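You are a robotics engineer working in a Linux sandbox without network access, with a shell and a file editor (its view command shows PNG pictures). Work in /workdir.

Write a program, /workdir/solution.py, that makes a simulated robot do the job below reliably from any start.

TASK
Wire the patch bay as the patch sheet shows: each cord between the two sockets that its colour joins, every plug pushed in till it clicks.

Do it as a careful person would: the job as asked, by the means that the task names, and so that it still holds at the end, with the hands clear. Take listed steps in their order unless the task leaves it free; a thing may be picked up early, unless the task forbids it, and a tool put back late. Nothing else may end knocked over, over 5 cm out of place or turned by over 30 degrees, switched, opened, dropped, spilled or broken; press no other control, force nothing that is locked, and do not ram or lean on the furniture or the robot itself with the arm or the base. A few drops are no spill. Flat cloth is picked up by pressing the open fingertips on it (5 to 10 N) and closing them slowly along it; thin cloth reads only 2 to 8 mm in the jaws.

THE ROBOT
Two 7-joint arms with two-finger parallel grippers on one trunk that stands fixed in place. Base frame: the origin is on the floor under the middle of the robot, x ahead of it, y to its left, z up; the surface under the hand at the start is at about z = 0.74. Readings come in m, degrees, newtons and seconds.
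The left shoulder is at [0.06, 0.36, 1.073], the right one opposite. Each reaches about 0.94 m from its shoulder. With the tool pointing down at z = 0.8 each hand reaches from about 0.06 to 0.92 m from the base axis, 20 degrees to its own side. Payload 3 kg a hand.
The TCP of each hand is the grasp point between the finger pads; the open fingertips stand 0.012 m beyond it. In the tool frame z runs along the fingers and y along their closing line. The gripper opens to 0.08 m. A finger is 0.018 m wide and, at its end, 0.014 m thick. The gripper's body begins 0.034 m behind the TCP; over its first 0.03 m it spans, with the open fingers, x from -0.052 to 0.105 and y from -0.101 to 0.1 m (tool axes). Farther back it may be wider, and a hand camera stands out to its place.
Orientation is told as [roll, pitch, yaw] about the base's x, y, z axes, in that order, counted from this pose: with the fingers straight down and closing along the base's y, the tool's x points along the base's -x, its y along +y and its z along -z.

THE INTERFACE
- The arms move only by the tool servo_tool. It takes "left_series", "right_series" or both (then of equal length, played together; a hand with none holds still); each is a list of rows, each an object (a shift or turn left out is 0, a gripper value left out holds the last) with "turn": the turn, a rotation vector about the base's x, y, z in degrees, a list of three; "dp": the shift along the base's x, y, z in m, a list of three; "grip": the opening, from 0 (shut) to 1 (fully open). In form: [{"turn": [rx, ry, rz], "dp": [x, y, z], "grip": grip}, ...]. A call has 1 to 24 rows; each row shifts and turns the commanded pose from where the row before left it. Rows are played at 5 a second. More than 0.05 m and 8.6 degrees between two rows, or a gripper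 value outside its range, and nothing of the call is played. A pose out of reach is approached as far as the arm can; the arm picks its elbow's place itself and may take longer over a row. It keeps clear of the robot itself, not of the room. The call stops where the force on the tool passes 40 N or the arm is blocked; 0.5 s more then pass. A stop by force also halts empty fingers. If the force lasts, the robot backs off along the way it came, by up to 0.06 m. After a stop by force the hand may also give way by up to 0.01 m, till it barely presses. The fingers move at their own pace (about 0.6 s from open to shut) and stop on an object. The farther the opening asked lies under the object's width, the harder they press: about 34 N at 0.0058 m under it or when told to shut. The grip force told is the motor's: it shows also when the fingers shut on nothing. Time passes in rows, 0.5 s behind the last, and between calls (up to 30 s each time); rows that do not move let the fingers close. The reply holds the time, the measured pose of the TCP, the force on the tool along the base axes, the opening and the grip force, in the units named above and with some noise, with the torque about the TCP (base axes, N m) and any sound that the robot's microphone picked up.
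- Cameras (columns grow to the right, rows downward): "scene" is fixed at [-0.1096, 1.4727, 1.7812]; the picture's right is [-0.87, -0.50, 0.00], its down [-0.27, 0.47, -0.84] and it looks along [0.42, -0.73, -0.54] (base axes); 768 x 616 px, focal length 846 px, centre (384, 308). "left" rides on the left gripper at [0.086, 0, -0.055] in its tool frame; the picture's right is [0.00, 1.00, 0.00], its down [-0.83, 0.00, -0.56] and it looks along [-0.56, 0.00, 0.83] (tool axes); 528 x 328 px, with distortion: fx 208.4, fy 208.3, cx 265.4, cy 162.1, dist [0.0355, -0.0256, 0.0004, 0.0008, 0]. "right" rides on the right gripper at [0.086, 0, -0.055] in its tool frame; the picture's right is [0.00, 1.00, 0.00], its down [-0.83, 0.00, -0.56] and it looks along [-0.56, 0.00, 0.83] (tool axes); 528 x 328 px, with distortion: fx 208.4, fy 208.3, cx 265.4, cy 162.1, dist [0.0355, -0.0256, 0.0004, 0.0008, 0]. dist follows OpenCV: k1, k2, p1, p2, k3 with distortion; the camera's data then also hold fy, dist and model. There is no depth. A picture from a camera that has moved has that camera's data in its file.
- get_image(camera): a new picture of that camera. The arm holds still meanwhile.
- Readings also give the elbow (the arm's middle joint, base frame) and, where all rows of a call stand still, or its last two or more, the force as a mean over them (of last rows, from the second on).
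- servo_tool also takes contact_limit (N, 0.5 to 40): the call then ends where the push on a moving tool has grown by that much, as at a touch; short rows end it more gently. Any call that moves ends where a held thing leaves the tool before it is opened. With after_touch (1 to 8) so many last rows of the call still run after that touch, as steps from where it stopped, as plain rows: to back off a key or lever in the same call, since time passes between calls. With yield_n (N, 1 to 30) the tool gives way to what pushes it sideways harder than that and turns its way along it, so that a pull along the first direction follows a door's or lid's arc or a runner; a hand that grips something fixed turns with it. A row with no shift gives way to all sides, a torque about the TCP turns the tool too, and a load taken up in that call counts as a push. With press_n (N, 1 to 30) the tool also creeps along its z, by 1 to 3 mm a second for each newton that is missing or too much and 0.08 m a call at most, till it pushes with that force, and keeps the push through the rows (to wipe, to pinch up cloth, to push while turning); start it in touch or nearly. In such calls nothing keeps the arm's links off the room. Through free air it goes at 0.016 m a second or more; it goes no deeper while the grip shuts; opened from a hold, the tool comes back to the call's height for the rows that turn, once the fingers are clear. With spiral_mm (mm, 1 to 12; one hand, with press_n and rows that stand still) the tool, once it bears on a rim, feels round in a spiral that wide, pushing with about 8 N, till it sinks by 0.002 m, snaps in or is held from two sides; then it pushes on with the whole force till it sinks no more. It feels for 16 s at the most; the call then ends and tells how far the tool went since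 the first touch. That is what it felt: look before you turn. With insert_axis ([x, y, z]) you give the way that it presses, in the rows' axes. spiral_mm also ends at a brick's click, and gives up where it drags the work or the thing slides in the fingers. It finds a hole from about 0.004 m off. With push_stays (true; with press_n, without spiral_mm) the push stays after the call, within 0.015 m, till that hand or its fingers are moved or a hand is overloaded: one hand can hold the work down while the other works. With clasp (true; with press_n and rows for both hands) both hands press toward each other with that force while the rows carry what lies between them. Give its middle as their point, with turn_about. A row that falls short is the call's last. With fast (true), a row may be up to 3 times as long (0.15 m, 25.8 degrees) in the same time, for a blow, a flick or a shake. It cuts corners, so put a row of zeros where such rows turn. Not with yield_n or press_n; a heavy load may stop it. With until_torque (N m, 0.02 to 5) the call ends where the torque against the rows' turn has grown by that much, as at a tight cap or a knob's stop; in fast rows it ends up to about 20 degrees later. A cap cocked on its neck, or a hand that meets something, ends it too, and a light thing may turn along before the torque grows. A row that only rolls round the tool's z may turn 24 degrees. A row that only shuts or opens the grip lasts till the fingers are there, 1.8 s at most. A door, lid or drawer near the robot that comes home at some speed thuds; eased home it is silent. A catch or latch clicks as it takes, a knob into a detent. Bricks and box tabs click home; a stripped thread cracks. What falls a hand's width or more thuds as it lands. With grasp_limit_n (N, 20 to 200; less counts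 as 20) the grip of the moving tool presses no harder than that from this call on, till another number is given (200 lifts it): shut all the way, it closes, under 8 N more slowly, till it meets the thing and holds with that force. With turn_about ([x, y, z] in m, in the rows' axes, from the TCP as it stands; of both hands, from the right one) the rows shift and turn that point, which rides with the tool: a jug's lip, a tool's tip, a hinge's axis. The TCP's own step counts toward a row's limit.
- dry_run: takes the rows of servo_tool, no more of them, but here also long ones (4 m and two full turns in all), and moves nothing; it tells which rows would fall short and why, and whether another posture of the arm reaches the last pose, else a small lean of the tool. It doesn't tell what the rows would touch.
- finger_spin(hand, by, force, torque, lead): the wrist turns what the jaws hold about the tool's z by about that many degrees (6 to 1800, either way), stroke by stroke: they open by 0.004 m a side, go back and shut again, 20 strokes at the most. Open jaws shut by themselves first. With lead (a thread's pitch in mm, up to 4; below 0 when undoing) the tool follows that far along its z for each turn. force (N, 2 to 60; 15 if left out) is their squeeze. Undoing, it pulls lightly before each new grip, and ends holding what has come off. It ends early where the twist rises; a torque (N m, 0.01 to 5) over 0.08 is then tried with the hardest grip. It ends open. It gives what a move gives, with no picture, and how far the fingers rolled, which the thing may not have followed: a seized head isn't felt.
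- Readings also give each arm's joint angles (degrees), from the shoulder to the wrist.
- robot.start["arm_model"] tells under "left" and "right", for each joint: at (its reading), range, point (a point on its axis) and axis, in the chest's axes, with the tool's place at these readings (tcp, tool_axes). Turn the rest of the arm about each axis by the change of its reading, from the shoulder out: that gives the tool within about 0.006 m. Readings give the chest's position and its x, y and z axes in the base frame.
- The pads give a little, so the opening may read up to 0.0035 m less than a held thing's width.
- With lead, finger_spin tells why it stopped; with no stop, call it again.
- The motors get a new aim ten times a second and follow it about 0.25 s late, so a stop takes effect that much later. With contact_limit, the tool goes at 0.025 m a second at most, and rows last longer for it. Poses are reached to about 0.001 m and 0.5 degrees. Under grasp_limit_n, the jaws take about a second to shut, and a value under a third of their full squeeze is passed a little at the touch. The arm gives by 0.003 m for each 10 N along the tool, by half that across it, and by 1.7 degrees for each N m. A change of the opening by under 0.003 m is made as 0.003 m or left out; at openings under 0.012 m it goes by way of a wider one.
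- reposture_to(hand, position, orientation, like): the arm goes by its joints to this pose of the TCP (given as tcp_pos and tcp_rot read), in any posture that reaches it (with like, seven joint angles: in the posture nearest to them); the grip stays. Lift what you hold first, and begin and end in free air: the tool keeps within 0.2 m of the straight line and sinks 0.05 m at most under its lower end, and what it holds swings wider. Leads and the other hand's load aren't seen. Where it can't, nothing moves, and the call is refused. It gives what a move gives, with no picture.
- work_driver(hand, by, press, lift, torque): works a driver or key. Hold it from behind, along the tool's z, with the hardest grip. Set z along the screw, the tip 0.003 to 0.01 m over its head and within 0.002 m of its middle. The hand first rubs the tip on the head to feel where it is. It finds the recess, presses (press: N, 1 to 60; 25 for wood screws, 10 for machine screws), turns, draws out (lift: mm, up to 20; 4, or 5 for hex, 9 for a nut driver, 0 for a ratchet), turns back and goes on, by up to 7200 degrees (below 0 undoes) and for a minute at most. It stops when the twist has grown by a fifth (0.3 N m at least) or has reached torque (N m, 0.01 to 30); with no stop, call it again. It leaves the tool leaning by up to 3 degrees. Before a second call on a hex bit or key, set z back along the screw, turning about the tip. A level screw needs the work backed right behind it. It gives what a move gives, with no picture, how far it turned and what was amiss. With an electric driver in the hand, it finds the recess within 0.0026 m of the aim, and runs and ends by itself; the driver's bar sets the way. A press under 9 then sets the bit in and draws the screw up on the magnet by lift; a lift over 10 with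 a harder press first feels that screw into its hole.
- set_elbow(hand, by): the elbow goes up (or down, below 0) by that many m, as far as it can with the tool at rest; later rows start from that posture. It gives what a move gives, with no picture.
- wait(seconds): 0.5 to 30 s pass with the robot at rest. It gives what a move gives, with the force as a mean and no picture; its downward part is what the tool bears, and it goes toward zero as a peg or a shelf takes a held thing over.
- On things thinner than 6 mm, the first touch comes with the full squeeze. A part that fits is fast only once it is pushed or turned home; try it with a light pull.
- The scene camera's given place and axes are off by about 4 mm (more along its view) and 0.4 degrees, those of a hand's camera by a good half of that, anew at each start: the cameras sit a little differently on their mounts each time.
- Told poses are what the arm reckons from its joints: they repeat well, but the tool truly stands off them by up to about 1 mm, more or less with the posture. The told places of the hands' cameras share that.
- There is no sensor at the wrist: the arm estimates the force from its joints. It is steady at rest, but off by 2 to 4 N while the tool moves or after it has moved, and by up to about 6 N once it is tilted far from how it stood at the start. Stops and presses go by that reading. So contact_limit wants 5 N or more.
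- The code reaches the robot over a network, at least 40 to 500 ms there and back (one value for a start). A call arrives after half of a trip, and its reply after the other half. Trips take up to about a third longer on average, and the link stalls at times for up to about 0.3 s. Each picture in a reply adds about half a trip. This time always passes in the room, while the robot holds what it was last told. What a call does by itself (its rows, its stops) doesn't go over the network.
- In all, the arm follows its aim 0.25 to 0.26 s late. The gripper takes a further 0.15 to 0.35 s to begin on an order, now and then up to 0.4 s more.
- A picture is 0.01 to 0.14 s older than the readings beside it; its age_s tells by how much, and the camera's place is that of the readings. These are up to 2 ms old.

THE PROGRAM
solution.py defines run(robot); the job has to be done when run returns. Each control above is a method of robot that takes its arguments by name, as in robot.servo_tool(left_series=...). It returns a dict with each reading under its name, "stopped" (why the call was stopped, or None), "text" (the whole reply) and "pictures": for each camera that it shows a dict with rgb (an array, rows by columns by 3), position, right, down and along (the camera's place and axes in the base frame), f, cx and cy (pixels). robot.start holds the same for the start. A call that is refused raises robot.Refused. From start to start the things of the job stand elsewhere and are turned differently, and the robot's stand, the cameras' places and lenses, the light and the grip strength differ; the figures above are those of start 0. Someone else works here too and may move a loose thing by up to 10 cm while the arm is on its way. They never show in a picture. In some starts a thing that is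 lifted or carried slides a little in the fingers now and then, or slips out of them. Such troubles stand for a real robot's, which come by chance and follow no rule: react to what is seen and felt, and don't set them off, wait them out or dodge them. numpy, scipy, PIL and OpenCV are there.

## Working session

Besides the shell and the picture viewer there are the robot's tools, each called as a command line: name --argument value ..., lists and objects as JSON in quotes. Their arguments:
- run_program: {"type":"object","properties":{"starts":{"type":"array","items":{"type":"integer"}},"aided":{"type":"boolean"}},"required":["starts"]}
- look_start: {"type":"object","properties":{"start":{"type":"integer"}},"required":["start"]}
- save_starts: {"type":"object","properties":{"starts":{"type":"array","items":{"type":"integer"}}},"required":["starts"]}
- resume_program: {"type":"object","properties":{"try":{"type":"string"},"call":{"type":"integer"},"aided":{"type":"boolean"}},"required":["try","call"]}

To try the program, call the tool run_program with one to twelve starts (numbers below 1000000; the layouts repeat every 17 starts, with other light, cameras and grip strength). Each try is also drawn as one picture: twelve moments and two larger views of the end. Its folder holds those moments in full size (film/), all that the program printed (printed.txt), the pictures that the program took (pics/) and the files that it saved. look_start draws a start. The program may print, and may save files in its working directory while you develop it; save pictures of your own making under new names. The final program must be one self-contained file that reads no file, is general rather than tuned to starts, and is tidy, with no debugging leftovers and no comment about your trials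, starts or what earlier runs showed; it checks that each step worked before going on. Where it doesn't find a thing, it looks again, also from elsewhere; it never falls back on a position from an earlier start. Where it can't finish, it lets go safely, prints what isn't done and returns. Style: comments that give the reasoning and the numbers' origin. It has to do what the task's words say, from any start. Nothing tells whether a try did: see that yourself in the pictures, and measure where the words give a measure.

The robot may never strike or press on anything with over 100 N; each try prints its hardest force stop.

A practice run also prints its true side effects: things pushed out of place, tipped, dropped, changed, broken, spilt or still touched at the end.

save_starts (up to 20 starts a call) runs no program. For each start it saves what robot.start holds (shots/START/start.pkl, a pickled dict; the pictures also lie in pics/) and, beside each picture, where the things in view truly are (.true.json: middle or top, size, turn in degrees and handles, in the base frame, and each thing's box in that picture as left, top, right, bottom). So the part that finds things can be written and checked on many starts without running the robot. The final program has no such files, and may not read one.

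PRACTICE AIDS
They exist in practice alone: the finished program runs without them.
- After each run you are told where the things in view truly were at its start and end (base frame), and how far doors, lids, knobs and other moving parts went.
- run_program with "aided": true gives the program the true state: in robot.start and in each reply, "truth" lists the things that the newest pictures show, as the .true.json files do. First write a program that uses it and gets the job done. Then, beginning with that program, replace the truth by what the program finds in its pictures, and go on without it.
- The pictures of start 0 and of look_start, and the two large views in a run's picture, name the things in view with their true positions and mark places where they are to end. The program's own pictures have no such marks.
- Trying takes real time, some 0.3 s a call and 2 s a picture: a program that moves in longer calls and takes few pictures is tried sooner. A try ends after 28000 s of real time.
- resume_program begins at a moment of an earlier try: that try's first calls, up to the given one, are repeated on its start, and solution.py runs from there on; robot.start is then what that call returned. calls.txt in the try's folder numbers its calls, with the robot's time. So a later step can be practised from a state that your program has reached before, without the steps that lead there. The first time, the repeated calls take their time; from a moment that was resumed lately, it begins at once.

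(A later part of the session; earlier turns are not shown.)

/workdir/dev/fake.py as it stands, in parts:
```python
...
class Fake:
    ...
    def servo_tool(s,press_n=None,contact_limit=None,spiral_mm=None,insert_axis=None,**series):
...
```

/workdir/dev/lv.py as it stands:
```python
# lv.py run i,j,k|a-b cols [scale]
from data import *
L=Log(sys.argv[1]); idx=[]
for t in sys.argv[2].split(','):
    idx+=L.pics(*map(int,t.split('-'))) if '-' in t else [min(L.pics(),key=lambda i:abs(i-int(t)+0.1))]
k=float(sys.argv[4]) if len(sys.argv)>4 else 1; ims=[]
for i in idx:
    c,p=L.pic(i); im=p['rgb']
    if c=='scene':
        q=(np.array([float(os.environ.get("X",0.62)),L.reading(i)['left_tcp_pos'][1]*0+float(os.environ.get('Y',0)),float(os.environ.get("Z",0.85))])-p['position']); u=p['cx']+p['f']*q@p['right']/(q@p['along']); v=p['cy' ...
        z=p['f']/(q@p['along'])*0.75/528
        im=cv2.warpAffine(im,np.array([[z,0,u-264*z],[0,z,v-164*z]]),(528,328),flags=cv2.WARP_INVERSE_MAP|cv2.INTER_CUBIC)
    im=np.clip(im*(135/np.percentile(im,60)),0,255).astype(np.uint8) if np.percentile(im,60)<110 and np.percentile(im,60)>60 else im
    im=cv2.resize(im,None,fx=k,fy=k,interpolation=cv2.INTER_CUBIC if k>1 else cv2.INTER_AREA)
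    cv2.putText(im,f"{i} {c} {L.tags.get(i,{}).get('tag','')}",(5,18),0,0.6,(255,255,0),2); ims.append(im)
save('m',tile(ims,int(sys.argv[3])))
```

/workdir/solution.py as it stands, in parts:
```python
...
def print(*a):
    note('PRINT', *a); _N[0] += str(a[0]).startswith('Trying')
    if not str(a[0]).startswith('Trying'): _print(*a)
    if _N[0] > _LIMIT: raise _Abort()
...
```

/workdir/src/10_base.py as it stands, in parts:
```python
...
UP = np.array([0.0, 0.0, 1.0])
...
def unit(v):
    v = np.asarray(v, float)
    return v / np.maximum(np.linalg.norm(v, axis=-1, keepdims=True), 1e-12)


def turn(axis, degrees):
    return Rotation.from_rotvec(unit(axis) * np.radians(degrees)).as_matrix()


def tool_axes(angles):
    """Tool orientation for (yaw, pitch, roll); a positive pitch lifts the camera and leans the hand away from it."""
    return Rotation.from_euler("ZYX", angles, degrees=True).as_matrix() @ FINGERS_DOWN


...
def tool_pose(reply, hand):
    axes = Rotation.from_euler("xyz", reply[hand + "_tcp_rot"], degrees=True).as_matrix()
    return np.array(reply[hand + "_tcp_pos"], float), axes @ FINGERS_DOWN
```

```bash
cd /workdir; cat src/10_base.py > solution.py; cat >> solution.py <<'E'
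np.set_printoptions(precision=1, suppress=True, linewidth=200)
def run(robot):
    r=[robot.start]; h='left'
    p0,T0=tool_pose(r[0],h); lean=unit(T0[:,2]*[-1,-1,0]); lat=np.cross(UP,lean); seat=p0-0.039*UP
    def call(rows,**k):
        r[0]=robot.servo_tool(left_series=rows,**k); return r[0]
    def goto(p,step=0.008,**k):
        q,T=tool_pose(r[0],h); n=int(max(1,np.ceil(np.linalg.norm(p-q)/step)))
        t=Rotation.from_matrix(T0@T.T).as_rotvec(degrees=True)
        return call([{'dp':((p-q)/n).tolist(),'turn':(t/n).tolist()}]*n,**k)
    def state():
        q,T=tool_pose(r[0],h); d=(q-seat)*1e3
        t=min((t for t in r[0].get('truth',[]) if t['name']=='green cord plug'),key=lambda t:np.linalg.norm(t['centre']-q),default=None)
        e=(t['centre']-q)*1e3 if t else np.zeros(3)
        return 'hand %5.1f %5.1f %5.1f rot %s F %s plug %s tilt %s yaw %s w %.1f %s'%(d@lean,d@lat,d[2],Rotation.from_matrix(T@T0.T).as_rotvec(degrees=True),np.array(r[0][h+'_wrist_force']),np.array([e@lean,e@lat,e[2]]),t and t['tilt'],t and t['yaw'],r[0][h+'_gripper_width']*1e3,r[0].get('heard') or '')
    for g in (60,200):
        call([{'grip':0},{}],grasp_limit_n=g); print('limit',g,r[0][h+'_finger_force'],state())
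    robot.get_image(camera=h)
    def peck(a,b,limit=6,step=0.002):
        xy=seat+(a*lean+b*lat)/1e3
        q=tool_pose(r[0],h)[0]
        if q[2]<seat[2]+0.032: goto(np.r_[q[:2],seat[2]+0.035])
        goto(xy+0.033*UP)
        if np.linalg.norm(tool_pose(r[0],h)[0]-xy-0.033*UP)>0.0003: goto(xy+0.033*UP)
        s=state()[:22]
        goto(xy+0.018*UP,step,contact_limit=limit); print('peck',a,b,limit,s,'|',state(),'STOP' if r[0]['stopped'] else '',r[0]['time'])
    for a in (0,-1,1,-2,2,-3,3,-4,4,-5,5): peck(a,0)
    robot.get_image(camera=h)
    for b in (-1,1,-2,2,-3,3): peck(0,b)
    for a in (0,-2,2,-3,3,-4,4): peck(a,0,12)
    for b in (-1,1,-2,2,-3,3): peck(0,b,12)
    robot.get_image(camera=h)
    for a in (-7,-9,0): peck(a,0)
    robot.get_image(camera=h)
    goto(seat+0.013*UP,0.002); print(state())
    for k in range(14):
        call([{'dp':[0,0,-0.0015]},{},{}]); print('push',k,state(),r[0]['stopped'])
        if r[0].get('heard') or r[0]['stopped']: break
    call([{'grip':0.3},{},{}]); print(state())
E
```

```text
(no output)
```

resume_program --try "017_start21" --call 60 --aided true

```text
start 21: the program ran to its end; ended at 302 s after 151 calls; force stops 0; side effects: pb green b is still touched; picture: runs/018_start21/film.png
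truly, at the start (base frame, m): green patch cord middle [0.56, 0.218, 0.745]; green cord plug middle [0.455, 0.142, 0.747], turned -72.0 degrees; green cord plug middle [0.442, 0.182, 0.747], turned -73.0 degrees; red patch cord middle [0.582, 0.274, 0.743]; red cord plug middle [0.457, 0.303, 0.747], turned -114.0 degrees; red cord plug middle [0.474, 0.342, 0.747], turned 68.0 degrees; white patch cord middle [0.557, 0.501, 0.743]; white cord plug middle [0.456, 0.423, 0.747], turned 119.0 degrees; white cord plug middle [0.436, 0.46, 0.747], turned -63.0 degrees; blue patch cord middle [0.551, -0.217, 0.743]; blue cord plug middle [0.432, -0.232, 0.747], turned -79.0 degrees; blue cord plug middle [0.424, -0.191, 0.747], turned 101.0 degrees; orange patch cord middle [0.573, -0.319, 0.743]; orange cord plug middle [0.451, -0.355, 0.747], turned -83.0 degrees; orange cord plug middle [0.446, -0.313, 0.747], turned 98.0 degrees; yellow patch cord middle [0.568, -0.485, 0.743]
truly, at the end (base frame, m): green patch cord middle [0.568, -0.004, 0.96]; green cord plug middle [0.639, 0.02, 0.816], turned 122.0 degrees; green cord plug middle [0.438, -0.084, 0.944], turned -6.0 degrees; red patch cord middle [0.582, 0.274, 0.743]; red cord plug middle [0.457, 0.303, 0.747], turned -113.0 degrees; red cord plug middle [0.474, 0.342, 0.747], turned 68.0 degrees; white cord plug middle [0.456, 0.423, 0.747], turned 119.0 degrees; blue patch cord middle [0.551, -0.217, 0.743]; blue cord plug middle [0.432, -0.232, 0.747], turned -79.0 degrees; blue cord plug middle [0.424, -0.191, 0.747], turned 101.0 degrees; orange patch cord middle [0.573, -0.319, 0.743]; orange cord plug middle [0.451, -0.355, 0.747], turned -83.0 degrees; orange cord plug middle [0.446, -0.313,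 0.747], turned 98.0 degrees; yellow patch cord middle [0.568, -0.485, 0.743]; yellow cord plug middle [0.441, -0.469, 0.747], turned -107.0 degrees; yellow cord plug middle [0.453, -0.429, 0.747], turned 74.0 degrees
 -5.3   0.3 -21.7] tilt 3 yaw -157.0 w 13.3  STOP 263.9
peck -7 0 6 hand  -7.2   0.1  34.0 | hand  -7.5   0.1  27.2 rot [ 0.1  0.2 -0.3] F [-0.4  0.8  3.5] plug [ -6.1   0.6 -21.7] tilt 4 yaw -157.0 w 13.3  STOP 268.9
peck -9 0 6 hand  -8.3  -0.3  33.0 | hand  -8.6  -0.6  27.2 rot [ 0.   0.1 -0.2] F [0.2 1.2 5.6] plug [ -5.6   0.1 -21.7] tilt 4 yaw -157.0 w 13.3  STOP 273.6
peck 0 0 6 hand  -0.2  -0.2  33.1 | hand  -0.4  -0.2  30.2 rot [-0.3  0.2  0.1] F [-0.4  1.   3.7] plug [ -5.6   0.8 -21.7] tilt 4 yaw -157.0 w 13.3  STOP 278.3
hand   0.1  -0.9  23.8 rot [-0.4  0.2 -0.3] F [-6.7  6.8 29.4] plug [ -5.7   0.7 -15.3] tilt 5 yaw -157.0 w 13.4 
push 0 hand   0.2  -0.9  23.8 rot [-0.4  0.  -0.2] F [-5.8  6.9 31.6] plug [ -5.8   0.6 -15.3] tilt 5 yaw -157.0 w 13.4  None
push 1 hand   0.4  -0.8  19.9 rot [-0.2  0.1 -0.3] F [-6.4  6.2 26.2] plug [ -6.1   0.5 -11.4] tilt 5 yaw -157.0 w 13.4  None
push 2 hand   0.4  -0.8  19.9 rot [-0.3  0.  -0.2] F [-5.5  6.  28.2] plug [ -6.1   0.5 -11.4] tilt 5 yaw -157.0 w 13.4  None
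push 3 hand   0.5  -1.0  19.8 rot [-0.4  0.  -0.2] F [-5.9  6.5 32.7] plug [ -6.1   0.7 -11.3] tilt 5 yaw -157.0 w 13.4  None
push 4 hand   0.5  -1.0  18.1 rot [-0.3  0.  -0.2] F [-5.7  7.1 32.8] plug [-6.1  0.7 -9.6] tilt 5 yaw -157.0 w 13.5  None
push 5 hand   0.7  -0.8  16.5 rot [-0.4  0.1 -0.2] F [-6.7  8.  33.4] plug [-6.3  0.5 -8. ] tilt 6 yaw -157.0 w 13.4  None
push 6 hand   0.5  -0.3  13.5 rot [-0.3  0.  -0.2] F [-4.8  7.6 30.2] plug [-5.2  0.5 -5. ] tilt 5 yaw -157.0 w 13.4  None
push 7 hand   0.5  -0.8  13.4 rot [-0.4  0.2 -0.3] F [-6.8  8.3 33.7] plug [-5.2  0.9 -4.9] tilt 5 yaw -157.0 w 13.5  None
push 8 hand   1.0  -0.3   9.4 rot [-0.3  0.  -0.2] F [-6.5  6.8 28.2] plug [-5.7  0.4 -0.9] tilt 6 yaw -158.0 w 13.4  None
push 9 hand   1.0  -0.7   9.4 rot [-0.4  0.1 -0.2] F [-7.1  7.1 30.1] plug [-5.3 -0.2 -0.9] tilt 6 yaw -158.0 w 13.4  None
push 10 hand   1.0  -0.7   9.4 rot [-0.5  0.  -0.2] F [-6.4  7.1 34.6] plug [-5.3 -0.2 -0.9] tilt 6 yaw -158.0 w 13.4  None
push 11 hand   1.4  -0.6   5.4 rot [-0.4 -0.1 -0.1] F [-4.1  7.1 26.6] plug [-4.8  0.2  3.1] tilt 7 yaw -158.0 w 13.4  None
push 12 hand   1.5  -1.0   5.3 rot [-0.5 -0.1 -0.2] F [-4.5  8.2 31.2] plug [-4.9  0.6  3.2] tilt 7 yaw -158.0 w 13.4  None
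push 13 hand   1.4  -1.7   1.0 rot [-0.3 -0.3 -0.1] F [-3.5  6.7 23.5] plug [-4.4  0.4  7.5] tilt 9 yaw -159.0 w 13.3  None
hand   1.5  -1.6   1.0 rot [-0.3 -0.3 -0.1] F [-1.3  2.2  3.6] plug [-6.8  0.4 -0.5] tilt 3 yaw 122.0 w 24.3
```

```bash
cd /workdir; cat runs/018_start21/printed.txt | cut -c1-190
```

```text
limit 60 24.5 hand  -0.1   0.1  38.9 rot [0. 0. 0.] F [0.4 1.9 1.6] plug [ -5.5  -0.3 -20.4] tilt 2 yaw -157.0 w 13.3 
limit 200 24.2 hand  -0.1   0.1  38.9 rot [0. 0. 0.] F [0.3 2.  1.7] plug [ -5.5  -0.3 -20.4] tilt 2 yaw -157.0 w 13.3 
peck 0 0 6 hand  -0.0   0.1  32.6 | hand   0.2  -0.0  28.4 rot [0. 0. 0.] F [-1.2  2.   3.4] plug [ -4.9   0.1 -19.9] tilt 2 yaw -157.0 w 13.3  STOP 125.2
peck -1 0 6 hand  -1.2   0.1  33.9 | hand  -1.3   0.5  28.9 rot [0. 0. 0.] F [-0.5  0.3  4.4] plug [ -4.7   0.1 -20.4] tilt 2 yaw -157.0 w 13.3  STOP 129.9
peck 1 0 6 hand   1.8   0.0  32.5 | hand   1.8  -0.1  19.9 rot [ 0.1  0.1 -0.1] F [-0.9  2.9  3.7] plug [ -5.2  -0.3 -19.4] tilt 2 yaw -157.0 w 13.3  STOP 135.3
peck -2 0 6 hand  -1.8   0.4  32.5 | hand  -2.2   0.5  28.7 rot [0. 0. 0.] F [-0.3  1.2  3.9] plug [ -5.2   0.7 -20.2] tilt 1 yaw -157.0 w 13.3  STOP 140.8
peck 2 0 6 hand   1.9   0.1  33.6 | hand   1.6   0.1  19.1 rot [-0.2 -0.2  0.3] F [-1.2  2.2  4.7] plug [ -5.4   0.4 -19.6] tilt 1 yaw -156.0 w 13.3   146.7
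peck -3 0 6 hand  -2.7   0.2  33.9 | hand  -2.9   0.4  29.0 rot [ 0.4  0.1 -0.1] F [-0.3  2.3  4.8] plug [ -5.4   0.4 -19.5] tilt 1 yaw -157.0 w 13.3  STOP 151.3
peck 3 0 6 hand   3.4  -0.1  32.8 | hand   2.4   0.2  18.9 rot [ 0.1 -0.3 -0.1] F [-0.2  1.2  5.2] plug [ -5.2   0.6 -19.4] tilt 2 yaw -157.0 w 13.3  STOP 156.6
peck -4 0 6 hand  -4.3  -0.1  33.0 | hand  -4.2  -0.1  28.8 rot [-0.1 -0.1 -0.2] F [0.5 1.8 4.1] plug [ -5.9   0.1 -19.3] tilt 3 yaw -157.0 w 13.3  STOP 161.8
peck 4 0 6 hand   4.2   0.1  32.9 | hand   3.5   0.0  27.0 rot [-0.1 -0.3 -0.3] F [-1.2  1.3  2.2] plug [ -5.9  -0.1 -21.5] tilt 3 yaw -157.0 w 13.3  STOP 166.7
peck -5 0 6 hand  -5.1  -0.4  32.8 | hand  -5.8  -0.3  28.6 rot [-0.3 -0.2  0.3] F [-0.1  2.2  2.4] plug [ -6.1  -0.5 -21.1] tilt 4 yaw -157.0 w 13.3  STOP 171.6
peck 5 0 6 hand   5.0   0.1  32.8 | hand   4.5   0.0  21.5 rot [-0.1 -0.1  0.1] F [-1.   0.3  4.4] plug [ -6.1   0.3 -21. ] tilt 5 yaw -157.0 w 13.3  STOP 176.3
peck 0 -1 6 hand   0.2  -0.9  33.3 | hand   0.5  -1.9  30.3 rot [-0.  -0.1  0.1] F [-0.5  1.8  4.1] plug [ -6.6   0.3 -21.8] tilt 5 yaw -157.0 w 13.3  STOP 181.2
peck 0 1 6 hand  -0.1   0.5  33.6 | hand  -0.3   1.4  30.4 rot [-0.  -0.   0.3] F [-1.3  2.7  3.2] plug [ -6.1   0.2 -21.9] tilt 5 yaw -157.0 w 13.3  STOP 185.7
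peck 0 -2 6 hand  -0.8  -2.1  33.1 | hand  -0.6  -1.9  30.2 rot [-0.  -0.   0.3] F [-0.7  2.6  3.5] plug [ -6.5  -0.1 -21.7] tilt 5 yaw -157.0 w 13.3  STOP 190.1
peck 0 2 6 hand  -0.5   1.4  33.2 | hand   0.6   1.7  30.4 rot [-0.  -0.  -0.2] F [-0.7  2.5  3.2] plug [ -6.1   0.3 -21.9] tilt 5 yaw -157.0 w 13.3  STOP 194.4
peck 0 -3 6 hand   0.1  -3.4  33.0 | hand  -0.2  -3.5  30.4 rot [-0.  -0.  -0.2] F [0.  0.9 3.3] plug [ -6.5   0.6 -21.9] tilt 5 yaw -157.0 w 13.3  STOP 198.9
peck 0 3 6 hand   0.1   2.7  33.3 | hand   0.3   2.6  30.5 rot [-0.  -0.3 -0.1] F [0.3 1.3 4.3] plug [ -6.2   0.3 -22. ] tilt 5 yaw -157.0 w 13.3  STOP 203.4
peck 0 0 12 hand   0.5   0.9  32.5 | hand   0.4   0.3  30.5 rot [ 0.1  0.2 -0. ] F [-0.9  2.4  2.8] plug [ -6.4   0.4 -22. ] tilt 5 yaw -157.0 w 13.3  STOP 207.9
peck -2 0 12 hand  -2.0   0.4  33.1 | hand  -1.7   0.3  30.4 rot [-0.2  0.3 -0.2] F [-0.6  1.8  3.1] plug [ -6.5   0.5 -21.9] tilt 5 yaw -157.0 w 13.3  STOP 212.6
peck 2 0 12 hand   2.5  -0.4  32.3 | hand   3.2  -0.2  29.8 rot [-0.4  0.2 -0.2] F [-0.3  2.4  3.3] plug [ -6.1   1.1 -21.3] tilt 5 yaw -157.0 w 13.3  STOP 217.3
peck -3 0 12 hand  -3.4   0.0  32.5 | hand  -3.0   0.1  30.3 rot [0.2 0.2 0.1] F [-1.   3.2  2.9] plug [ -6.2   0.3 -21.8] tilt 5 yaw -157.0 w 13.3  STOP 221.9
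peck 3 0 12 hand   3.3   0.3  33.3 | hand   2.5   0.4  30.1 rot [-0.   0.2  0. ] F [-0.1  3.5  4.2] plug [ -6.3   0.1 -21.6] tilt 5 yaw -157.0 w 13.3  STOP 226.5
peck -4 0 12 hand  -4.1   0.0  32.6 | hand  -5.2  -0.7  27.3 rot [-0.2  0.3 -0.1] F [-0.7 -0.5  4.3] plug [ -5.8   0.3 -21.8] tilt 5 yaw -157.0 w 13.3  STOP 231.4
peck 4 0 12 hand   4.1   0.1  33.3 | hand   4.0  -0.7  20.6 rot [-0.1  0.2  0. ] F [-1.6  4.2 11.4] plug [ -6.5   0.7 -21.1] tilt 4 yaw -157.0 w 13.3   236.8
peck 0 -1 12 hand   0.5  -0.9  32.8 | hand  -0.1  -1.3  30.3 rot [ 0.1  0.3 -0.1] F [-0.6  2.1  3.8] plug [ -6.5   0.7 -21.8] tilt 4 yaw -157.0 w 13.3  STOP 241.6
peck 0 1 12 hand   0.7   0.9  32.9 | hand   0.2   0.7  30.2 rot [-0. -0. -0.] F [0.1 2.5 3.1] plug [ -5.3   0.3 -21.7] tilt 4 yaw -157.0 w 13.3  STOP 246.2
peck 0 -2 12 hand   0.7  -2.3  33.1 | hand   0.8  -2.6  30.3 rot [0. 0. 0.] F [0.4 1.4 2.5] plug [ -5.6   0.5 -21.8] tilt 4 yaw -157.0 w 13.3  STOP 250.8
peck 0 2 12 hand  -0.4   2.2  33.2 | hand   0.2   2.0  30.5 rot [0. 0. 0.] F [0.4 1.9 2.2] plug [ -6.1   0.8 -22. ] tilt 4 yaw -157.0 w 13.3  STOP 255.4
peck 0 -3 12 hand  -0.2  -3.1  33.1 | hand   0.2  -3.7  30.2 rot [ 0.4  0.1 -0.1] F [-1.9  2.   3. ] plug [ -5.6   0.3 -21.7] tilt 4 yaw -157.0 w 13.3  STOP 259.3
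peck 0 3 12 hand  -0.7   2.7  33.0 | hand  -0.5   2.6  30.2 rot [ 0.4  0.1 -0.1] F [-0.5  2.   2.8] plug [ -5.3   0.3 -21.7] tilt 3 yaw -157.0 w 13.3  STOP 263.9
peck -7 0 6 hand  -7.2   0.1  34.0 | hand  -7.5   0.1  27.2 rot [ 0.1  0.2 -0.3] F [-0.4  0.8  3.5] plug [ -6.1   0.6 -21.7] tilt 4 yaw -157.0 w 13.3  STOP 268.9
peck -9 0 6 hand  -8.3  -0.3  33.0 | hand  -8.6  -0.6  27.2 rot [ 0.   0.1 -0.2] F [0.2 1.2 5.6] plug [ -5.6   0.1 -21.7] tilt 4 yaw -157.0 w 13.3  STOP 273.6
peck 0 0 6 hand  -0.2  -0.2  33.1 | hand  -0.4  -0.2  30.2 rot [-0.3  0.2  0.1] F [-0.4  1.   3.7] plug [ -5.6   0.8 -21.7] tilt 4 yaw -157.0 w 13.3  STOP 278.3
hand   0.1  -0.9  23.8 rot [-0.4  0.2 -0.3] F [-6.7  6.8 29.4] plug [ -5.7   0.7 -15.3] tilt 5 yaw -157.0 w 13.4 
push 0 hand   0.2  -0.9  23.8 rot [-0.4  0.  -0.2] F [-5.8  6.9 31.6] plug [ -5.8   0.6 -15.3] tilt 5 yaw -157.0 w 13.4  None
push 1 hand   0.4  -0.8  19.9 rot [-0.2  0.1 -0.3] F [-6.4  6.2 26.2] plug [ -6.1   0.5 -11.4] tilt 5 yaw -157.0 w 13.4  None
push 2 hand   0.4  -0.8  19.9 rot [-0.3  0.  -0.2] F [-5.5  6.  28.2] plug [ -6.1   0.5 -11.4] tilt 5 yaw -157.0 w 13.4  None
push 3 hand   0.5  -1.0  19.8 rot [-0.4  0.  -0.2] F [-5.9  6.5 32.7] plug [ -6.1   0.7 -11.3] tilt 5 yaw -157.0 w 13.4  None
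push 4 hand   0.5  -1.0  18.1 rot [-0.3  0.  -0.2] F [-5.7  7.1 32.8] plug [-6.1  0.7 -9.6] tilt 5 yaw -157.0 w 13.5  None
push 5 hand   0.7  -0.8  16.5 rot [-0.4  0.1 -0.2] F [-6.7  8.  33.4] plug [-6.3  0.5 -8. ] tilt 6 yaw -157.0 w 13.4  None
push 6 hand   0.5  -0.3  13.5 rot [-0.3  0.  -0.2] F [-4.8  7.6 30.2] plug [-5.2  0.5 -5. ] tilt 5 yaw -157.0 w 13.4  None
push 7 hand   0.5  -0.8  13.4 rot [-0.4  0.2 -0.3] F [-6.8  8.3 33.7] plug [-5.2  0.9 -4.9] tilt 5 yaw -157.0 w 13.5  None
push 8 hand   1.0  -0.3   9.4 rot [-0.3  0.  -0.2] F [-6.5  6.8 28.2] plug [-5.7  0.4 -0.9] tilt 6 yaw -158.0 w 13.4  None
push 9 hand   1.0  -0.7   9.4 rot [-0.4  0.1 -0.2] F [-7.1  7.1 30.1] plug [-5.3 -0.2 -0.9] tilt 6 yaw -158.0 w 13.4  None
push 10 hand   1.0  -0.7   9.4 rot [-0.5  0.  -0.2] F [-6.4  7.1 34.6] plug [-5.3 -0.2 -0.9] tilt 6 yaw -158.0 w 13.4  None
push 11 hand   1.4  -0.6   5.4 rot [-0.4 -0.1 -0.1] F [-4.1  7.1 26.6] plug [-4.8  0.2  3.1] tilt 7 yaw -158.0 w 13.4  None
push 12 hand   1.5  -1.0   5.3 rot [-0.5 -0.1 -0.2] F [-4.5  8.2 31.2] plug [-4.9  0.6  3.2] tilt 7 yaw -158.0 w 13.4  None
push 13 hand   1.4  -1.7   1.0 rot [-0.3 -0.3 -0.1] F [-3.5  6.7 23.5] plug [-4.4  0.4  7.5] tilt 9 yaw -159.0 w 13.3  None
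hand   1.5  -1.6   1.0 rot [-0.3 -0.3 -0.1] F [-1.3  2.2  3.6] plug [-6.8  0.4 -0.5] tilt 3 yaw 122.0 w 24.3 
```

```bash
cd /workdir; cat src/10_base.py > solution.py; cat >> solution.py <<'E'
np.set_printoptions(precision=1, suppress=True, linewidth=200)
def run(robot):
    r=[robot.start]; h='left'; out=open('o.txt','w')
    def print(*a): out.write(' '.join(map(str,a))+'\n'); out.flush()
    p0,T0=tool_pose(r[0],h); lean=unit(T0[:,2]*[-1,-1,0]); lat=np.cross(UP,lean); seat=p0-0.039*UP
    T1=tool_axes([67.5,46,0])
    def call(rows,**k):
        r[0]=robot.servo_tool(left_series=rows,**k); return r[0]
    def goto(p,T=T0,step=0.008,**k):
        q,Tq=tool_pose(r[0],h); t=Rotation.from_matrix(T@Tq.T).as_rotvec(degrees=True); n=int(max(1,np.ceil(np.linalg.norm(p-q)/step),np.ceil(np.linalg.norm(t)/3)))
        return call([{'dp':((p-q)/n).tolist(),'turn':(t/n).tolist()}]*n,**k)
    def state():
        q,T=tool_pose(r[0],h); d=(q-seat)*1e3
        t=min((t for t in r[0].get('truth',[]) if t['name']=='green cord plug'),key=lambda t:np.linalg.norm(t['centre']-q),default=None)
        return 't%.0f hand %5.1f %5.1f %5.1f rot %s F %s M %s plug z %s tilt %s w %.1f %s %s'%(r[0]['time'],d@lean,d@lat,d[2],Rotation.from_matrix(T@T1.T).as_rotvec(degrees=True),np.array(r[0][h+'_wrist_force']),r[0][h+'_moment'],t and round((t['centre'][2]-.796)*1e3),t and t['tilt'],r[0][h+'_gripper_width']*1e3,r[0].get('heard') or '',(r[0]['stopped'] or '')[:60])
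    goto(seat+0.002*lean+0.033*UP); goto(seat+0.002*lean+0.010*UP,step=0.002,contact_limit=8); print('in',state())
    base=np.array([0.6395,0.0248,0.8248])
    def regrip(shift=np.zeros(3),T=T1):
        call([{'grip':0.021/0.08}]); print('open',state()); goto(base+shift,T); call([{'grip':0}]); print('shut',state())
    def push(n,step):
        for k in range(n):
            call([{'dp':[0,0,-step]},{},{}]); print(' push',k,state())
            if r[0].get('heard') or r[0]['stopped']: break
    def pull():
        regrip(-0.01*UP)
        for k in range(8):
            call([{'dp':[0,0,0.003]},{},{}]); print(' pull',k,state())
            if r[0].get('heard') or r[0]['stopped']: break
        goto(base+0.004*UP,T1); goto(base,T1,step=0.002,contact_limit=8); print('back',state())
    regrip(); push(14,0.002); pull()
    regrip(0.0015*lat); push(10,0.003); pull()
    regrip(T=turn(lean,3)@T1); push(10,0.003); pull()
    regrip(); call([{'dp':[0,0,-0.003]}]*7); print('one call',state()); call([{}]*2); print(state())
E
```

```text
(no output)
```

resume_program --try "017_start21" --call 60 --aided true

```text
start 21: the program ran to its end; ended at 218 s after 73 calls; force stops 0; side effects: pb green a is still touched; pb green b is still touched; picture: runs/019_start21/film.png
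truly, at the start (base frame, m): green patch cord middle [0.56, 0.218, 0.745]; green cord plug middle [0.455, 0.142, 0.747], turned -72.0 degrees; green cord plug middle [0.442, 0.182, 0.747], turned -73.0 degrees; red patch cord middle [0.582, 0.274, 0.743]; red cord plug middle [0.457, 0.303, 0.747], turned -114.0 degrees; red cord plug middle [0.474, 0.342, 0.747], turned 68.0 degrees; white patch cord middle [0.557, 0.501, 0.743]; white cord plug middle [0.456, 0.423, 0.747], turned 119.0 degrees; white cord plug middle [0.436, 0.46, 0.747], turned -63.0 degrees; blue patch cord middle [0.551, -0.217, 0.743]; blue cord plug middle [0.432, -0.232, 0.747], turned -79.0 degrees; blue cord plug middle [0.424, -0.191, 0.747], turned 101.0 degrees; orange patch cord middle [0.573, -0.319, 0.743]; orange cord plug middle [0.451, -0.355, 0.747], turned -83.0 degrees; orange cord plug middle [0.446, -0.313, 0.747], turned 98.0 degrees; yellow patch cord middle [0.568, -0.485, 0.743]
truly, at the end (base frame, m): green patch cord middle [0.567, -0.003, 0.955]; green cord plug middle [0.638, 0.02, 0.806], turned 131.0 degrees; green cord plug middle [0.438, -0.084, 0.945], turned -4.0 degrees; red patch cord middle [0.582, 0.274, 0.743]; red cord plug middle [0.457, 0.303, 0.747], turned -113.0 degrees; red cord plug middle [0.474, 0.342, 0.747], turned 68.0 degrees; white patch cord middle [0.557, 0.501, 0.743]; blue patch cord middle [0.551, -0.217, 0.743]; blue cord plug middle [0.432, -0.232, 0.747], turned -79.0 degrees; blue cord plug middle [0.424, -0.191, 0.747], turned 101.0 degrees; orange patch cord middle [0.573, -0.319, 0.743]; orange cord plug middle [0.451, -0.355, 0.747], turned -83.0 degrees; orange cord plug middle [0.446, -0.313, 0.747], turned 98.0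 degrees; yellow patch cord middle [0.568, -0.485, 0.743]; yellow cord plug middle [0.441, -0.469, 0.747], turned -107.0 degrees; yellow cord plug middle [0.453, -0.429, 0.747], turned 74.0 degrees
```

```bash
cd /workdir; cat runs/019_start21/o.txt | cut -c1-190
```

```text
in t123 hand   2.2  -0.2  12.0 rot [-18.5   7.9  -0. ] F [-2.4  1.9  8.6] M [0.26, 0.04, 0.39] plug z 12 tilt 2 w 13.3  
open t125 hand   2.2  -0.1  12.0 rot [-18.3   7.8   0.1] F [-0.8  1.3  3.8] M [0.2, -0.02, 0.44] plug z 12 tilt 2 w 21.2  
shut t129 hand  -1.1  -0.0   8.6 rot [-0.2 -0.2 -0.2] F [0.3 1.9 2.5] M [0.1, 0.02, 0.19] plug z 12 tilt 2 w 13.4  
 push 0 t130 hand  -1.0  -0.1   8.6 rot [-0.1 -0.1 -0.3] F [-1.7  2.9  9. ] M [0.08, 0.12, 0.19] plug z 12 tilt 2 w 13.4  
 push 1 t131 hand  -1.1  -0.2   8.2 rot [-0.1 -0.1 -0.3] F [-2.9  3.1 12.5] M [0.12, 0.15, 0.19] plug z 11 tilt 2 w 13.4  
 push 2 t133 hand  -1.0  -0.3   7.9 rot [-0.1 -0.1 -0.3] F [-3.5  3.4 14.7] M [0.17, 0.17, 0.18] plug z 11 tilt 2 w 13.4  
 push 3 t134 hand  -1.1  -0.4   7.0 rot [-0.1 -0.1 -0.3] F [-4.5  3.7 18.5] M [0.19, 0.21, 0.16] plug z 10 tilt 2 w 13.4  
 push 4 t135 hand  -1.4  -0.7   6.3 rot [-0.1 -0.1 -0.3] F [-5.4  4.  21.2] M [0.24, 0.2, 0.17] plug z 10 tilt 2 w 13.4  
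 push 5 t137 hand  -1.6  -0.3   1.0 rot [-0.1 -0.3 -0.2] F [-3.1  1.6 14.1] M [-0.01, 0.01, 0.12] plug z 4 tilt 2 w 13.4  
 push 6 t138 hand  -1.7  -0.4  -1.0 rot [-0.2 -0.2 -0.2] F [-3.5  0.9 13.9] M [0.07, -0.11, 0.28] plug z 2 tilt 2 w 13.4  
 push 7 t139 hand  -1.6  -0.4  -3.6 rot [-0.2 -0.2 -0.3] F [-3.2  0.2 12. ] M [-0.03, -0.05, 0.24] plug z 0 tilt 2 w 13.4 snap 
open t141 hand  -1.7  -0.4  -3.6 rot [-0.1 -0.2 -0.2] F [-0.9  0.8  2.2] M [-0.02, -0.11, 0.24] plug z 0 tilt 1 w 21.5  
shut t144 hand  -0.1   0.5  -4.9 rot [ 0.   0.1 -0.1] F [ 2.8 -0.1  2.6] M [-0.01, 0.0, 0.11] plug z 0 tilt 1 w 13.4  
 pull 0 t145 hand  -0.2   0.5  -4.9 rot [ 0.1  0.1 -0. ] F [ 3.7 -0.1 -4.2] M [0.0, -0.03, 0.12] plug z 0 tilt 1 w 13.4  
 pull 1 t146 hand  -0.2   0.4  -3.3 rot [ 0.1  0.1 -0. ] F [ 4.6  0.2 -7.3] M [-0.12, -0.14, -0.06] plug z 1 tilt 1 w 13.4  
 pull 2 t148 hand  -0.2   0.5  -0.2 rot [ 0.1  0.1 -0.1] F [ 3.5  0.2 -8.5] M [-0.09, -0.19, -0.06] plug z 4 tilt 1 w 13.4  
 pull 3 t149 hand  -0.2   0.6   2.7 rot [ 0.1  0.1 -0.1] F [ 3.  -0.9 -7.9] M [0.01, -0.1, -0.17] plug z 7 tilt 1 w 13.4  
 pull 4 t150 hand  -0.1   0.5   9.3 rot [ 0.1  0.2 -0.1] F [-0.2  1.9 -1.1] M [-0.35, -0.09, 0.09] plug z 14 tilt 1 w 13.4  
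 pull 5 t152 hand  -0.3   0.5  11.8 rot [ 0.1  0.2 -0.1] F [ 0.1  2.8 -2.7] M [-0.29, 0.0, -0.05] plug z 17 tilt 1 w 13.4  
 pull 6 t153 hand  -0.1  -0.0  16.1 rot [-0.   0.2 -0.1] F [-0.2  1.3 -0.5] M [-0.05, 0.3, 0.18] plug z 21 tilt 1 w 13.4 pop 
back t155 hand  -0.1  -0.0   9.6 rot [ 0.1  0.2 -0.1] F [-1.   2.5  5.2] M [-0.04, -0.07, 0.09] plug z 14 tilt 1 w 13.4  
open t156 hand  -0.6   0.4   8.1 rot [ 0.1  0.1 -0.1] F [-1.   1.2  2. ] M [-0.02, -0.09, 0.28] plug z 14 tilt 1 w 21.5  
shut t159 hand  -0.6   1.0   9.5 rot [-0.  -0.1 -0.1] F [2.3 0.1 1.7] M [-0.13, -0.13, 0.01] plug z 14 tilt 1 w 13.4  
 push 0 t160 hand  -0.5   0.9   7.9 rot [-0.1 -0.1 -0.1] F [1.9 0.4 5.5] M [-0.11, -0.18, 0.14] plug z 12 tilt 1 w 13.4  
 push 1 t161 hand  -0.4   0.8   6.7 rot [-0.1 -0.  -0.1] F [1.4 1.4 9.6] M [-0.13, -0.11, 0.1] plug z 11 tilt 1 w 13.4  
 push 2 t163 hand  -0.5   0.6   5.5 rot [-0.1 -0.  -0.1] F [ 0.2  1.6 13.8] M [-0.12, -0.12, 0.03] plug z 10 tilt 1 w 13.4  
 push 3 t164 hand  -0.6   0.3   4.4 rot [-0.2  0.1 -0.2] F [-0.7  2.3 18.6] M [0.03, 0.02, 0.15] plug z 9 tilt 1 w 13.4  
 push 4 t165 hand  -0.4   0.1  -1.7 rot [-0.1 -0.  -0.1] F [ 1.6  1.2 11.4] M [-0.04, -0.05, -0.02] plug z 3 tilt 1 w 13.4  
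 push 5 t167 hand  -0.5   0.3  -4.3 rot [-0.2 -0.2 -0.1] F [ 2.6  0.2 11.5] M [-0.18, -0.13, 0.15] plug z 0 tilt 1 w 13.4 snap 
open t169 hand  -0.5   0.3  -4.4 rot [-0.2 -0.2 -0.1] F [-0.2  1.4  2.9] M [-0.1, -0.01, 0.14] plug z 0 tilt 1 w 21.5  
shut t171 hand  -0.5   0.5  -4.1 rot [ 0.4 -0.  -0. ] F [2.6 2.  2.4] M [-0.11, -0.11, 0.12] plug z 0 tilt 1 w 13.4  
 pull 0 t172 hand  -0.5   0.5  -4.1 rot [ 0.4 -0.1  0. ] F [ 4.6  0.8 -2.6] M [-0.1, -0.18, 0.1] plug z 0 tilt 1 w 13.4  
 pull 1 t173 hand  -0.7   0.6  -2.9 rot [ 0.5 -0.2  0.1] F [ 5.2 -0.1 -7.6] M [-0.02, -0.12, -0.07] plug z 2 tilt 1 w 13.4  
 pull 2 t175 hand  -0.8   0.9   1.0 rot [ 0.5 -0.2  0. ] F [ 4.8 -0.5 -6.6] M [-0.07, -0.2, 0.11] plug z 5 tilt 1 w 13.4  
 pull 3 t176 hand  -0.7   0.8   3.4 rot [ 0.5 -0.2  0. ] F [ 4.8 -0.7 -8. ] M [-0.15, -0.31, 0.05] plug z 8 tilt 1 w 13.4  
 pull 4 t177 hand  -0.5   0.7   9.0 rot [ 0.4 -0.2 -0. ] F [ 2.9 -0.3 -2.5] M [-0.27, -0.17, 0.02] plug z 13 tilt 1 w 13.4  
 pull 5 t179 hand  -0.5   0.9  12.1 rot [ 0.4 -0.2 -0. ] F [ 2.4 -0.2 -1.9] M [-0.15, -0.17, 0.01] plug z 16 tilt 1 w 13.4  
 pull 6 t180 hand  -0.6   1.1  16.7 rot [ 0.3 -0.1  0. ] F [2.  0.8 1.4] M [-0.28, 0.14, 0.09] plug z 21 tilt 1 w 13.4 pop 
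back t182 hand  -0.6   0.3   9.4 rot [0.1 0.  0. ] F [-0.8  4.3  4.1] M [0.05, 0.18, 0.22] plug z 14 tilt 1 w 13.4  
open t184 hand  -1.6   0.5   8.1 rot [ 0.1 -0.   0.1] F [-0.6  2.3  3.1] M [0.04, -0.03, 0.27] plug z 14 tilt 1 w 21.5  
shut t186 hand  -0.0  -1.0   9.1 rot [0.6 2.2 0.1] F [2.7 0.3 1.3] M [-0.05, -0.06, 0.08] plug z 14 tilt 2 w 13.5  
 push 0 t188 hand  -0.2  -1.2   7.8 rot [0.7 2.3 0.1] F [1.9 0.9 4.9] M [-0.06, -0.01, 0.14] plug z 12 tilt 2 w 13.5  
 push 1 t189 hand  -0.1  -1.0   7.3 rot [0.5 2.1 0.2] F [1.8 0.4 9.3] M [-0.11, -0.1, 0.13] plug z 11 tilt 2 w 13.4  
 push 2 t190 hand  -0.0  -1.0   6.2 rot [0.6 2.1 0.1] F [ 0.9  0.4 15. ] M [-0.06, -0.16, 0.26] plug z 10 tilt 2 w 13.4  
 push 3 t192 hand  -0.1  -1.1   5.2 rot [ 0.5  2.1 -0. ] F [-1.2  1.2 21.6] M [-0.05, -0.14, 0.27] plug z 10 tilt 2 w 13.4  
 push 4 t193 hand  -0.0  -1.2   4.7 rot [0.5 2.  0. ] F [-3.   2.  26.2] M [-0.03, -0.13, 0.25] plug z 9 tilt 2 w 13.4  
 push 5 t194 hand  -0.5  -1.0  -2.2 rot [0.6 2.  0. ] F [-0.7  0.4 16.9] M [0.14, -0.39, 0.14] plug z 2 tilt 2 w 13.4  
 push 6 t196 hand  -0.4  -1.0  -4.8 rot [0.6 2.1 0.1] F [-0.1  0.3 19.1] M [0.17, -0.23, 0.24] plug z 0 tilt 2 w 13.4 snap 
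open t198 hand  -0.4  -1.0  -4.8 rot [0.5 1.9 0. ] F [0.1 0.9 4. ] M [0.21, -0.04, 0.25] plug z 0 tilt 1 w 21.5  
shut t200 hand  -0.8   0.2  -7.7 rot [0.2 0.6 0.2] F [ 4.1 -1.1  2.8] M [0.0, -0.28, -0.11] plug z 0 tilt 1 w 13.4  
 pull 0 t201 hand  -0.8   0.1  -7.7 rot [0.3 0.6 0.2] F [ 3.9 -1.1 -2.4] M [0.0, -0.3, -0.11] plug z 0 tilt 1 w 13.4  
 pull 1 t203 hand  -0.9   0.3  -5.3 rot [0.3 0.5 0.3] F [ 5.1 -1.7 -6.8] M [0.05, -0.36, 0.09] plug z 2 tilt 1 w 13.4  
 pull 2 t204 hand  -0.9   0.3  -2.5 rot [0.2 0.6 0.2] F [ 5.6 -2.  -6.7] M [0.06, -0.21, 0.05] plug z 5 tilt 1 w 13.4  
 pull 3 t205 hand  -0.9   0.5   1.1 rot [0.2 0.6 0.2] F [ 5.1 -0.4 -7.5] M [-0.21, -0.28, 0.0] plug z 8 tilt 1 w 13.4  
 pull 4 t207 hand  -0.7   0.2   6.5 rot [0.2 0.7 0.1] F [ 2.2  0.6 -1.3] M [-0.08, -0.1, 0.12] plug z 14 tilt 1 w 13.4  
 pull 5 t208 hand  -0.7   0.3   9.4 rot [0.2 0.7 0.2] F [ 3.8  1.  -2.6] M [-0.27, 0.01, 0.01] plug z 17 tilt 1 w 13.4  
 pull 6 t209 hand  -0.8   0.5  13.2 rot [0.2 0.7 0.2] F [3.2 0.5 0.3] M [-0.15, -0.05, 0.07] plug z 20 tilt 1 w 13.4 pop 
back t211 hand  -0.6   0.6  10.7 rot [ 0.  -0.  -0.2] F [-0.3  1.3  4.9] M [-0.14, 0.04, 0.11] plug z 18 tilt 1 w 13.4  
open t213 hand  -0.7   0.7   9.7 rot [ 0.5 -0.1 -0.2] F [0.3 1.  2.1] M [-0.01, -0.06, 0.0] plug z 20 tilt 3 w 21.5  
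shut t215 hand  -0.1  -0.7   9.1 rot [-0.5  0.1 -0.2] F [-0.4  1.3  3. ] M [0.02, -0.25, 0.14] plug z 20 tilt 3 w 13.4  
one call t217 hand   0.6  -0.7  -0.5 rot [-0.8  0.5 -0.3] F [-5.7  5.1 27.4] M [-0.16, 0.06, 0.19] plug z 11 tilt 3 w 13.4  
t218 hand   0.6  -0.7  -0.7 rot [-0.8  0.5 -0.3] F [-5.9  5.2 27.4] M [-0.16, 0.03, 0.21] plug z 10 tilt 3 w 13.4  
```

```bash
cd /workdir; cat dev/n.sh; bash dev/n.sh 017_start20 1 30 | cut -c1-210; echo; bash dev/n.sh 017_start17 100 45 | cut -c1-210
```

```text
#!/bin/bash
# n.sh run [from] [count]: condensed notes
grep -v "stop/sound.*force on the tool changed" /workdir/runs/$1*/notes.txt | sed -E 's/stopped in row [0-9]+ \((left|right) hand\): //; s/the force on the tool changed by as much as was asked; the commanded pose now lies on the row.s line, as far along as the tool got/TOUCH/; s/it sank and bears again, or is held from two sides; the commanded pose is now the measured one/SANK/; s/; the commanded pose is now the measured one//; s/(0\.[0-9]{3})[0-9]/\1/g; s/ -?0\.000/ 0/g; s/\b0\.([0-9])/.\1/g; s/true-mine mm //' | awk -v a=${2:-0} '{n=substr($1,2)+0; if (n>=a) print}' | grep -vE "${4:-XXXX}" | head -${3:-60} | cut -c1-230
#30 t47 pick green (.816, .809) [.587 .135 .747] right [155.8 0 0] -90 .028 7.8
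#34 t58 close .796 [-.885 1.5 0] .577
#38 t64 grip .012
#39 t64   true taken [-2.3 .400 -1.0] 90 90
#50 t87 hanging (([-34.4 21.7 3.7], [.237 .058 -.969], .767))
#50 t87 hanging (([-34.6 21.8 3.9], [.240 .062 -.968], .758))
#50 t87 take left [24.1 43.1 10.3] -58 .021 3.81
#55 t99   true round [-.500 -16.8 10.4] 16 14
#56 t101 grip .012
#57 t101   true taken [-.900 .600 9.0] 18 16
#59 t108   stop/sound the force on the tool passed its limit at 40 N (the readings are from after the stop) None
#73 t138 hanging ()
#73 t138 hanging ()
#73 t138 PRINT Trying again: the green plug was not seen hanging still.
#87 t173 hanging ()
#87 t173 hanging ()
#87 t173 PRINT Trying again: the green plug was not seen hanging still.
#101 t206 hanging ()
#101 t206 hanging ()
#101 t206 PRINT Trying again: the green plug was not seen hanging still.
#116 t244 hanging ()
#116 t244 hanging ()
#116 t244 PRINT Trying again: the green plug was not seen hanging still.
#174 t347 PRINT Trying again: no loose green plug was found.
#224 t434 PRINT Trying again: no loose green plug was found.
#275 t520 PRINT Trying again: no loose green plug was found.
#326 t605 PRINT Trying again: no loose green plug was found.
#377 t687 PRINT Trying again: no loose green plug was found.
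#428 t773 PRINT Trying again: no loose green plug was found.
#483 t864 PRINT Trying again: no loose green plug was found.

#100 t210   true hover [-2.8 .600 -.900] 1 0
#103 t214 peck 0 .026 (1, 1.8, 1.8)
#104 t223 press 9 SANK [.004 -.001 -.011 -4.1 1.1 -4.6] None
#107 t229 grip .013
#108 t229   true taken [-8.1 .400 .900] 2 0
#109 t233 press 26 SANK [-.000 0 -.020 .400 1.0 .600] snap
#118 t252 pick blue (.839, .83) [.485 -.098 .747] right [22.7 20.0 0] 70 .028 8.1
#120 t257 close .755 [.257 1.2 0] .35
#123 t262 grip .013
#124 t262   true taken [-1.0 -.200 -.100] 90 90
#134 t284 hanging (([26.9 -9.2 -5.2], [-.170 .110 -.979], .643))
#134 t284 hanging (([26.7 -10.9 -5.8], [-.154 .255 -.954], .643))
#134 t284 take left [-166.7 70.3 -17.7] -74 .015 4.26
#140 t297   true round [.900 -.600 .400] 13 14
#141 t299 grip .012
#142 t299   true taken [-.700 .100 -.700] 7 7
#145 t306   stop/sound the held thing left the tool None
#157 t331 hanging ()
#157 t331 hanging ()
#157 t331 PRINT Trying again: the blue plug was not seen hanging still.
#171 t369 hanging ()
#171 t369 hanging ()
#171 t369 PRINT Trying again: the blue plug was not seen hanging still.
#185 t405 hanging ()
#185 t405 hanging ()
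#185 t405 PRINT Trying again: the blue plug was not seen hanging still.
#200 t444 hanging ()
#200 t444 hanging ()
#200 t444 PRINT Trying again: the blue plug was not seen hanging still.
#214 t475 pick blue (.748, .735) [.467 .175 .751] left [-180.1 -3.1 0] -74 .028 1.76
#217 t485 close .789 [1.7 -.607 0] 3.25
#220 t490 grip .012
#221 t490   true taken [.100 -.500 1.6] 81 80
#232 t512 hanging (([-1.8 8.2 .236], [-.198 -.219 -.955], .822))
#232 t512 hanging (([-1.8 8.2 .337], [-.196 -.220 -.955], .843))
#232 t512 take right [-91.8 46.4 -21.1] -58 .019 2.24
#237 t526   true round [1.2 2.1 -.500] 17 17
#238 t528 grip .013
#239 t528   true taken [.600 .700 .300] 17 17
#243 t540 plan blue (0, 4) right -60 -58 False 1.56
#244 t540   true hover [1.1 -.300 -.400] 1 0
#247 t544 peck 0 .013 (2.4, -1.5, 11.2)
#248 t554 press 26 SANK [.000 -.001 -.012 2.5 1.6 2.5] snap
#254 t570 plan blue (1, 1) left -165 -74.3 False 2.19
#255 t570   true hover [.400 -.600 1.3] 1 0
```

```bash
cd /workdir; cat dev/t3.py; python dev/t3.py 017_start17 140 158 blue | cut -c1-330; python dev/t3.py 017_start20 55 72 green | cut -c1-330; python dev/lv.py 017_start17 141-157 4 .75; cp v/m.png v/m1.png;  python dev/lv.py 017_start20 55-73 4 .75; python -c "
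import cv2,numpy as np
cv2.imwrite('/workdir/v/m.png',np.vstack([cv2.imread('/workdir/v/m1.png'),cv2.imread('/workdir/v/m.png')]))"
```

```text
# t3.py run a b colours
from data import *
L=Log(sys.argv[1])
for i in range(int(sys.argv[2]),int(sys.argv[3])+1):
    n,k,r=L.calls[i]; rd=L.reading(i)
    hs=[h for h in('left','right') if h+'_series' in k]
    t=[f"{t['name'][0]}{t['name'].split()[-1][0]}{np.round(np.array(t['centre'])*1000).astype(int)}{t.get('tilt','')}" for t in r.get('truth',[]) if t['name'].split()[0] in sys.argv[4].split(',')]
    print(i,n[:3],*[f"{h[0]}{np.round(np.array(rd[h+'_tcp_pos'])*1000).astype(int)} F{np.round(rd[h+'_wrist_force']).astype(int)}" for h in hs],*t,r.get('heard') or '')
140 get bc[ 522   13 1008] bp[535  12 796]13 bp[ 510  -71 1159]80 
141 ser l[530  13 813] F[-1  1  0] bc[ 517   18 1008] bp[531  16 795]7 bp[ 510  -71 1159]80 
142 get bc[ 517   18 1008] bp[531  16 795]7 bp[ 510  -71 1159]80 
143 ser l[469 173 930] F[-3 -8 -4] r[471 -72 932] F[4 6 6] bc[507  98 989] bp[456 173 916]55 bp[471 -81 914]50 
144 rep bc[507  96 989] bp[455 173 916]55 bp[471 -83 913]50 
145 ser r[470 -76 806] F[1 1 3] bc[549 191 967] bp[456 174 916]55 bp[604 300 852]59 
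146 ser r[470 -76 806] F[2 1 2] bc[517 144 956] bp[456 174 916]55 bp[494  98 790]11 
147 ser r[ 470  -76 1030] F[2 2 1] bc[523 155 954] bp[457 174 916]55 bp[516 147 783]16 
148 ser r[ 360 -549 1150] F[1 1 2] bc[536 159 954] bp[456 174 916]55 bp[570 165 786]21 
149 ser l[ 398  123 1201] F[-1  0  0] bc[ 470   57 1186] bp[ 383  133 1194]81 bp[ 483   43 1008]15 
150 ser l[ 398  122 1110] F[-1  0  0] bc[ 467   56 1096] bp[ 383  133 1103]81 bp[474  39 918]14 
151 ser l[ 398  123 1170] F[ 0  0 -1] bc[ 468   58 1156] bp[ 383  133 1164]81 bp[478  47 979]16 
152 ser r[492 -11 935] F[2 0 1] bc[ 467   58 1156] bp[ 383  133 1164]81 bp[477  50 979]17 
153 get bc[ 468   57 1156] bp[ 383  133 1163]81 bp[477  47 978]16 
154 get bc[ 468   57 1156] bp[ 383  133 1163]81 bp[478  46 978]16 
155 ser r[405   0 934] F[ 1 -2  3] bc[ 468   58 1156] bp[ 383  133 1163]81 bp[477  49 978]16 
156 get bc[ 468   58 1156] bp[ 383  133 1163]81 bp[477  48 978]16 
157 get bc[ 468   57 1156] bp[ 383  133 1163]81 bp[478  46 978]16 
158 ser r[ 405    1 1029] F[ 1 -1  2] bc[ 468   57 1156] bp[ 383  133 1163]81 bp[478  47 978]16 
55 get gc[ 478  -44 1012] gp[ 440 -103 1163]80 gp[471 -52 804]16 
56 ser l[482 -54 824] F[ 1 -3 -1] gc[ 480  -48 1011] gp[ 440 -103 1163]80 gp[473 -53 803]18 
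57 get gc[ 480  -48 1011] gp[ 440 -103 1163]80 gp[473 -53 803]18 
58 ser l[519 100 930] F[ 1 -2 -1] r[ 519 -150  930] F[-2  1  1] gc[526 -10 988] gp[ 512 -150  922]70 gp[520 101 908]40 
59 ser r[ 521 -135  786] F[0 4 4] gc[520 -14 930] gp[ 522 -135  782]19 gp[516  96 893]35 
60 ser r[ 521 -136  786] F[1 0 0] gc[526  35 919] gp[561  80 759]60 gp[516  96 895]34 
61 ser r[ 520 -137 1028] F[ 2 -1 -2] gc[525  58 916] gp[560 131 758]62 gp[516  96 895]34 
62 ser r[ 359 -549 1150] F[ 2  1 -2] gc[513  30 915] gp[530  61 754]70 gp[516  96 895]34 
63 rep gc[513  30 915] gp[530  61 754]70 gp[516  96 895]34 
64 ser l[ 597   70 1200] F[0 0 0] gc[ 578  -14 1149] gp[612 -16 959]26 gp[ 605   83 1181]71 
65 ser l[ 597   70 1110] F[ 0 -2  0] gc[ 576  -15 1059] gp[602 -21 868]24 gp[ 605   83 1091]71 
66 ser l[ 597   70 1167] F[ 1  0 -2] gc[ 563  -23 1115] gp[554 -49 922]16 gp[ 605   83 1148]71 
67 ser l[ 597   70 1170] F[ 2  0 -1] gc[ 564  -23 1118] gp[557 -50 925]16 gp[ 605   83 1151]71 
68 ser r[505 -73 934] F[-2 -1 -1] gc[ 569  -19 1118] gp[579 -33 925]21 gp[ 605   82 1151]71 
69 get gc[ 570  -18 1117] gp[579 -35 924]19 gp[ 605   83 1151]71 
70 get gc[ 566  -22 1117] gp[563 -46 925]17 gp[ 605   83 1151]71 
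71 ser r[593 -87 935] F[-1  1 -2] gc[ 566  -21 1118] gp[565 -42 925]18 gp[ 605   83 1151]71 
72 get gc[ 568  -20 1117] gp[572 -37 924]19 gp[ 605   83 1151]71 
```

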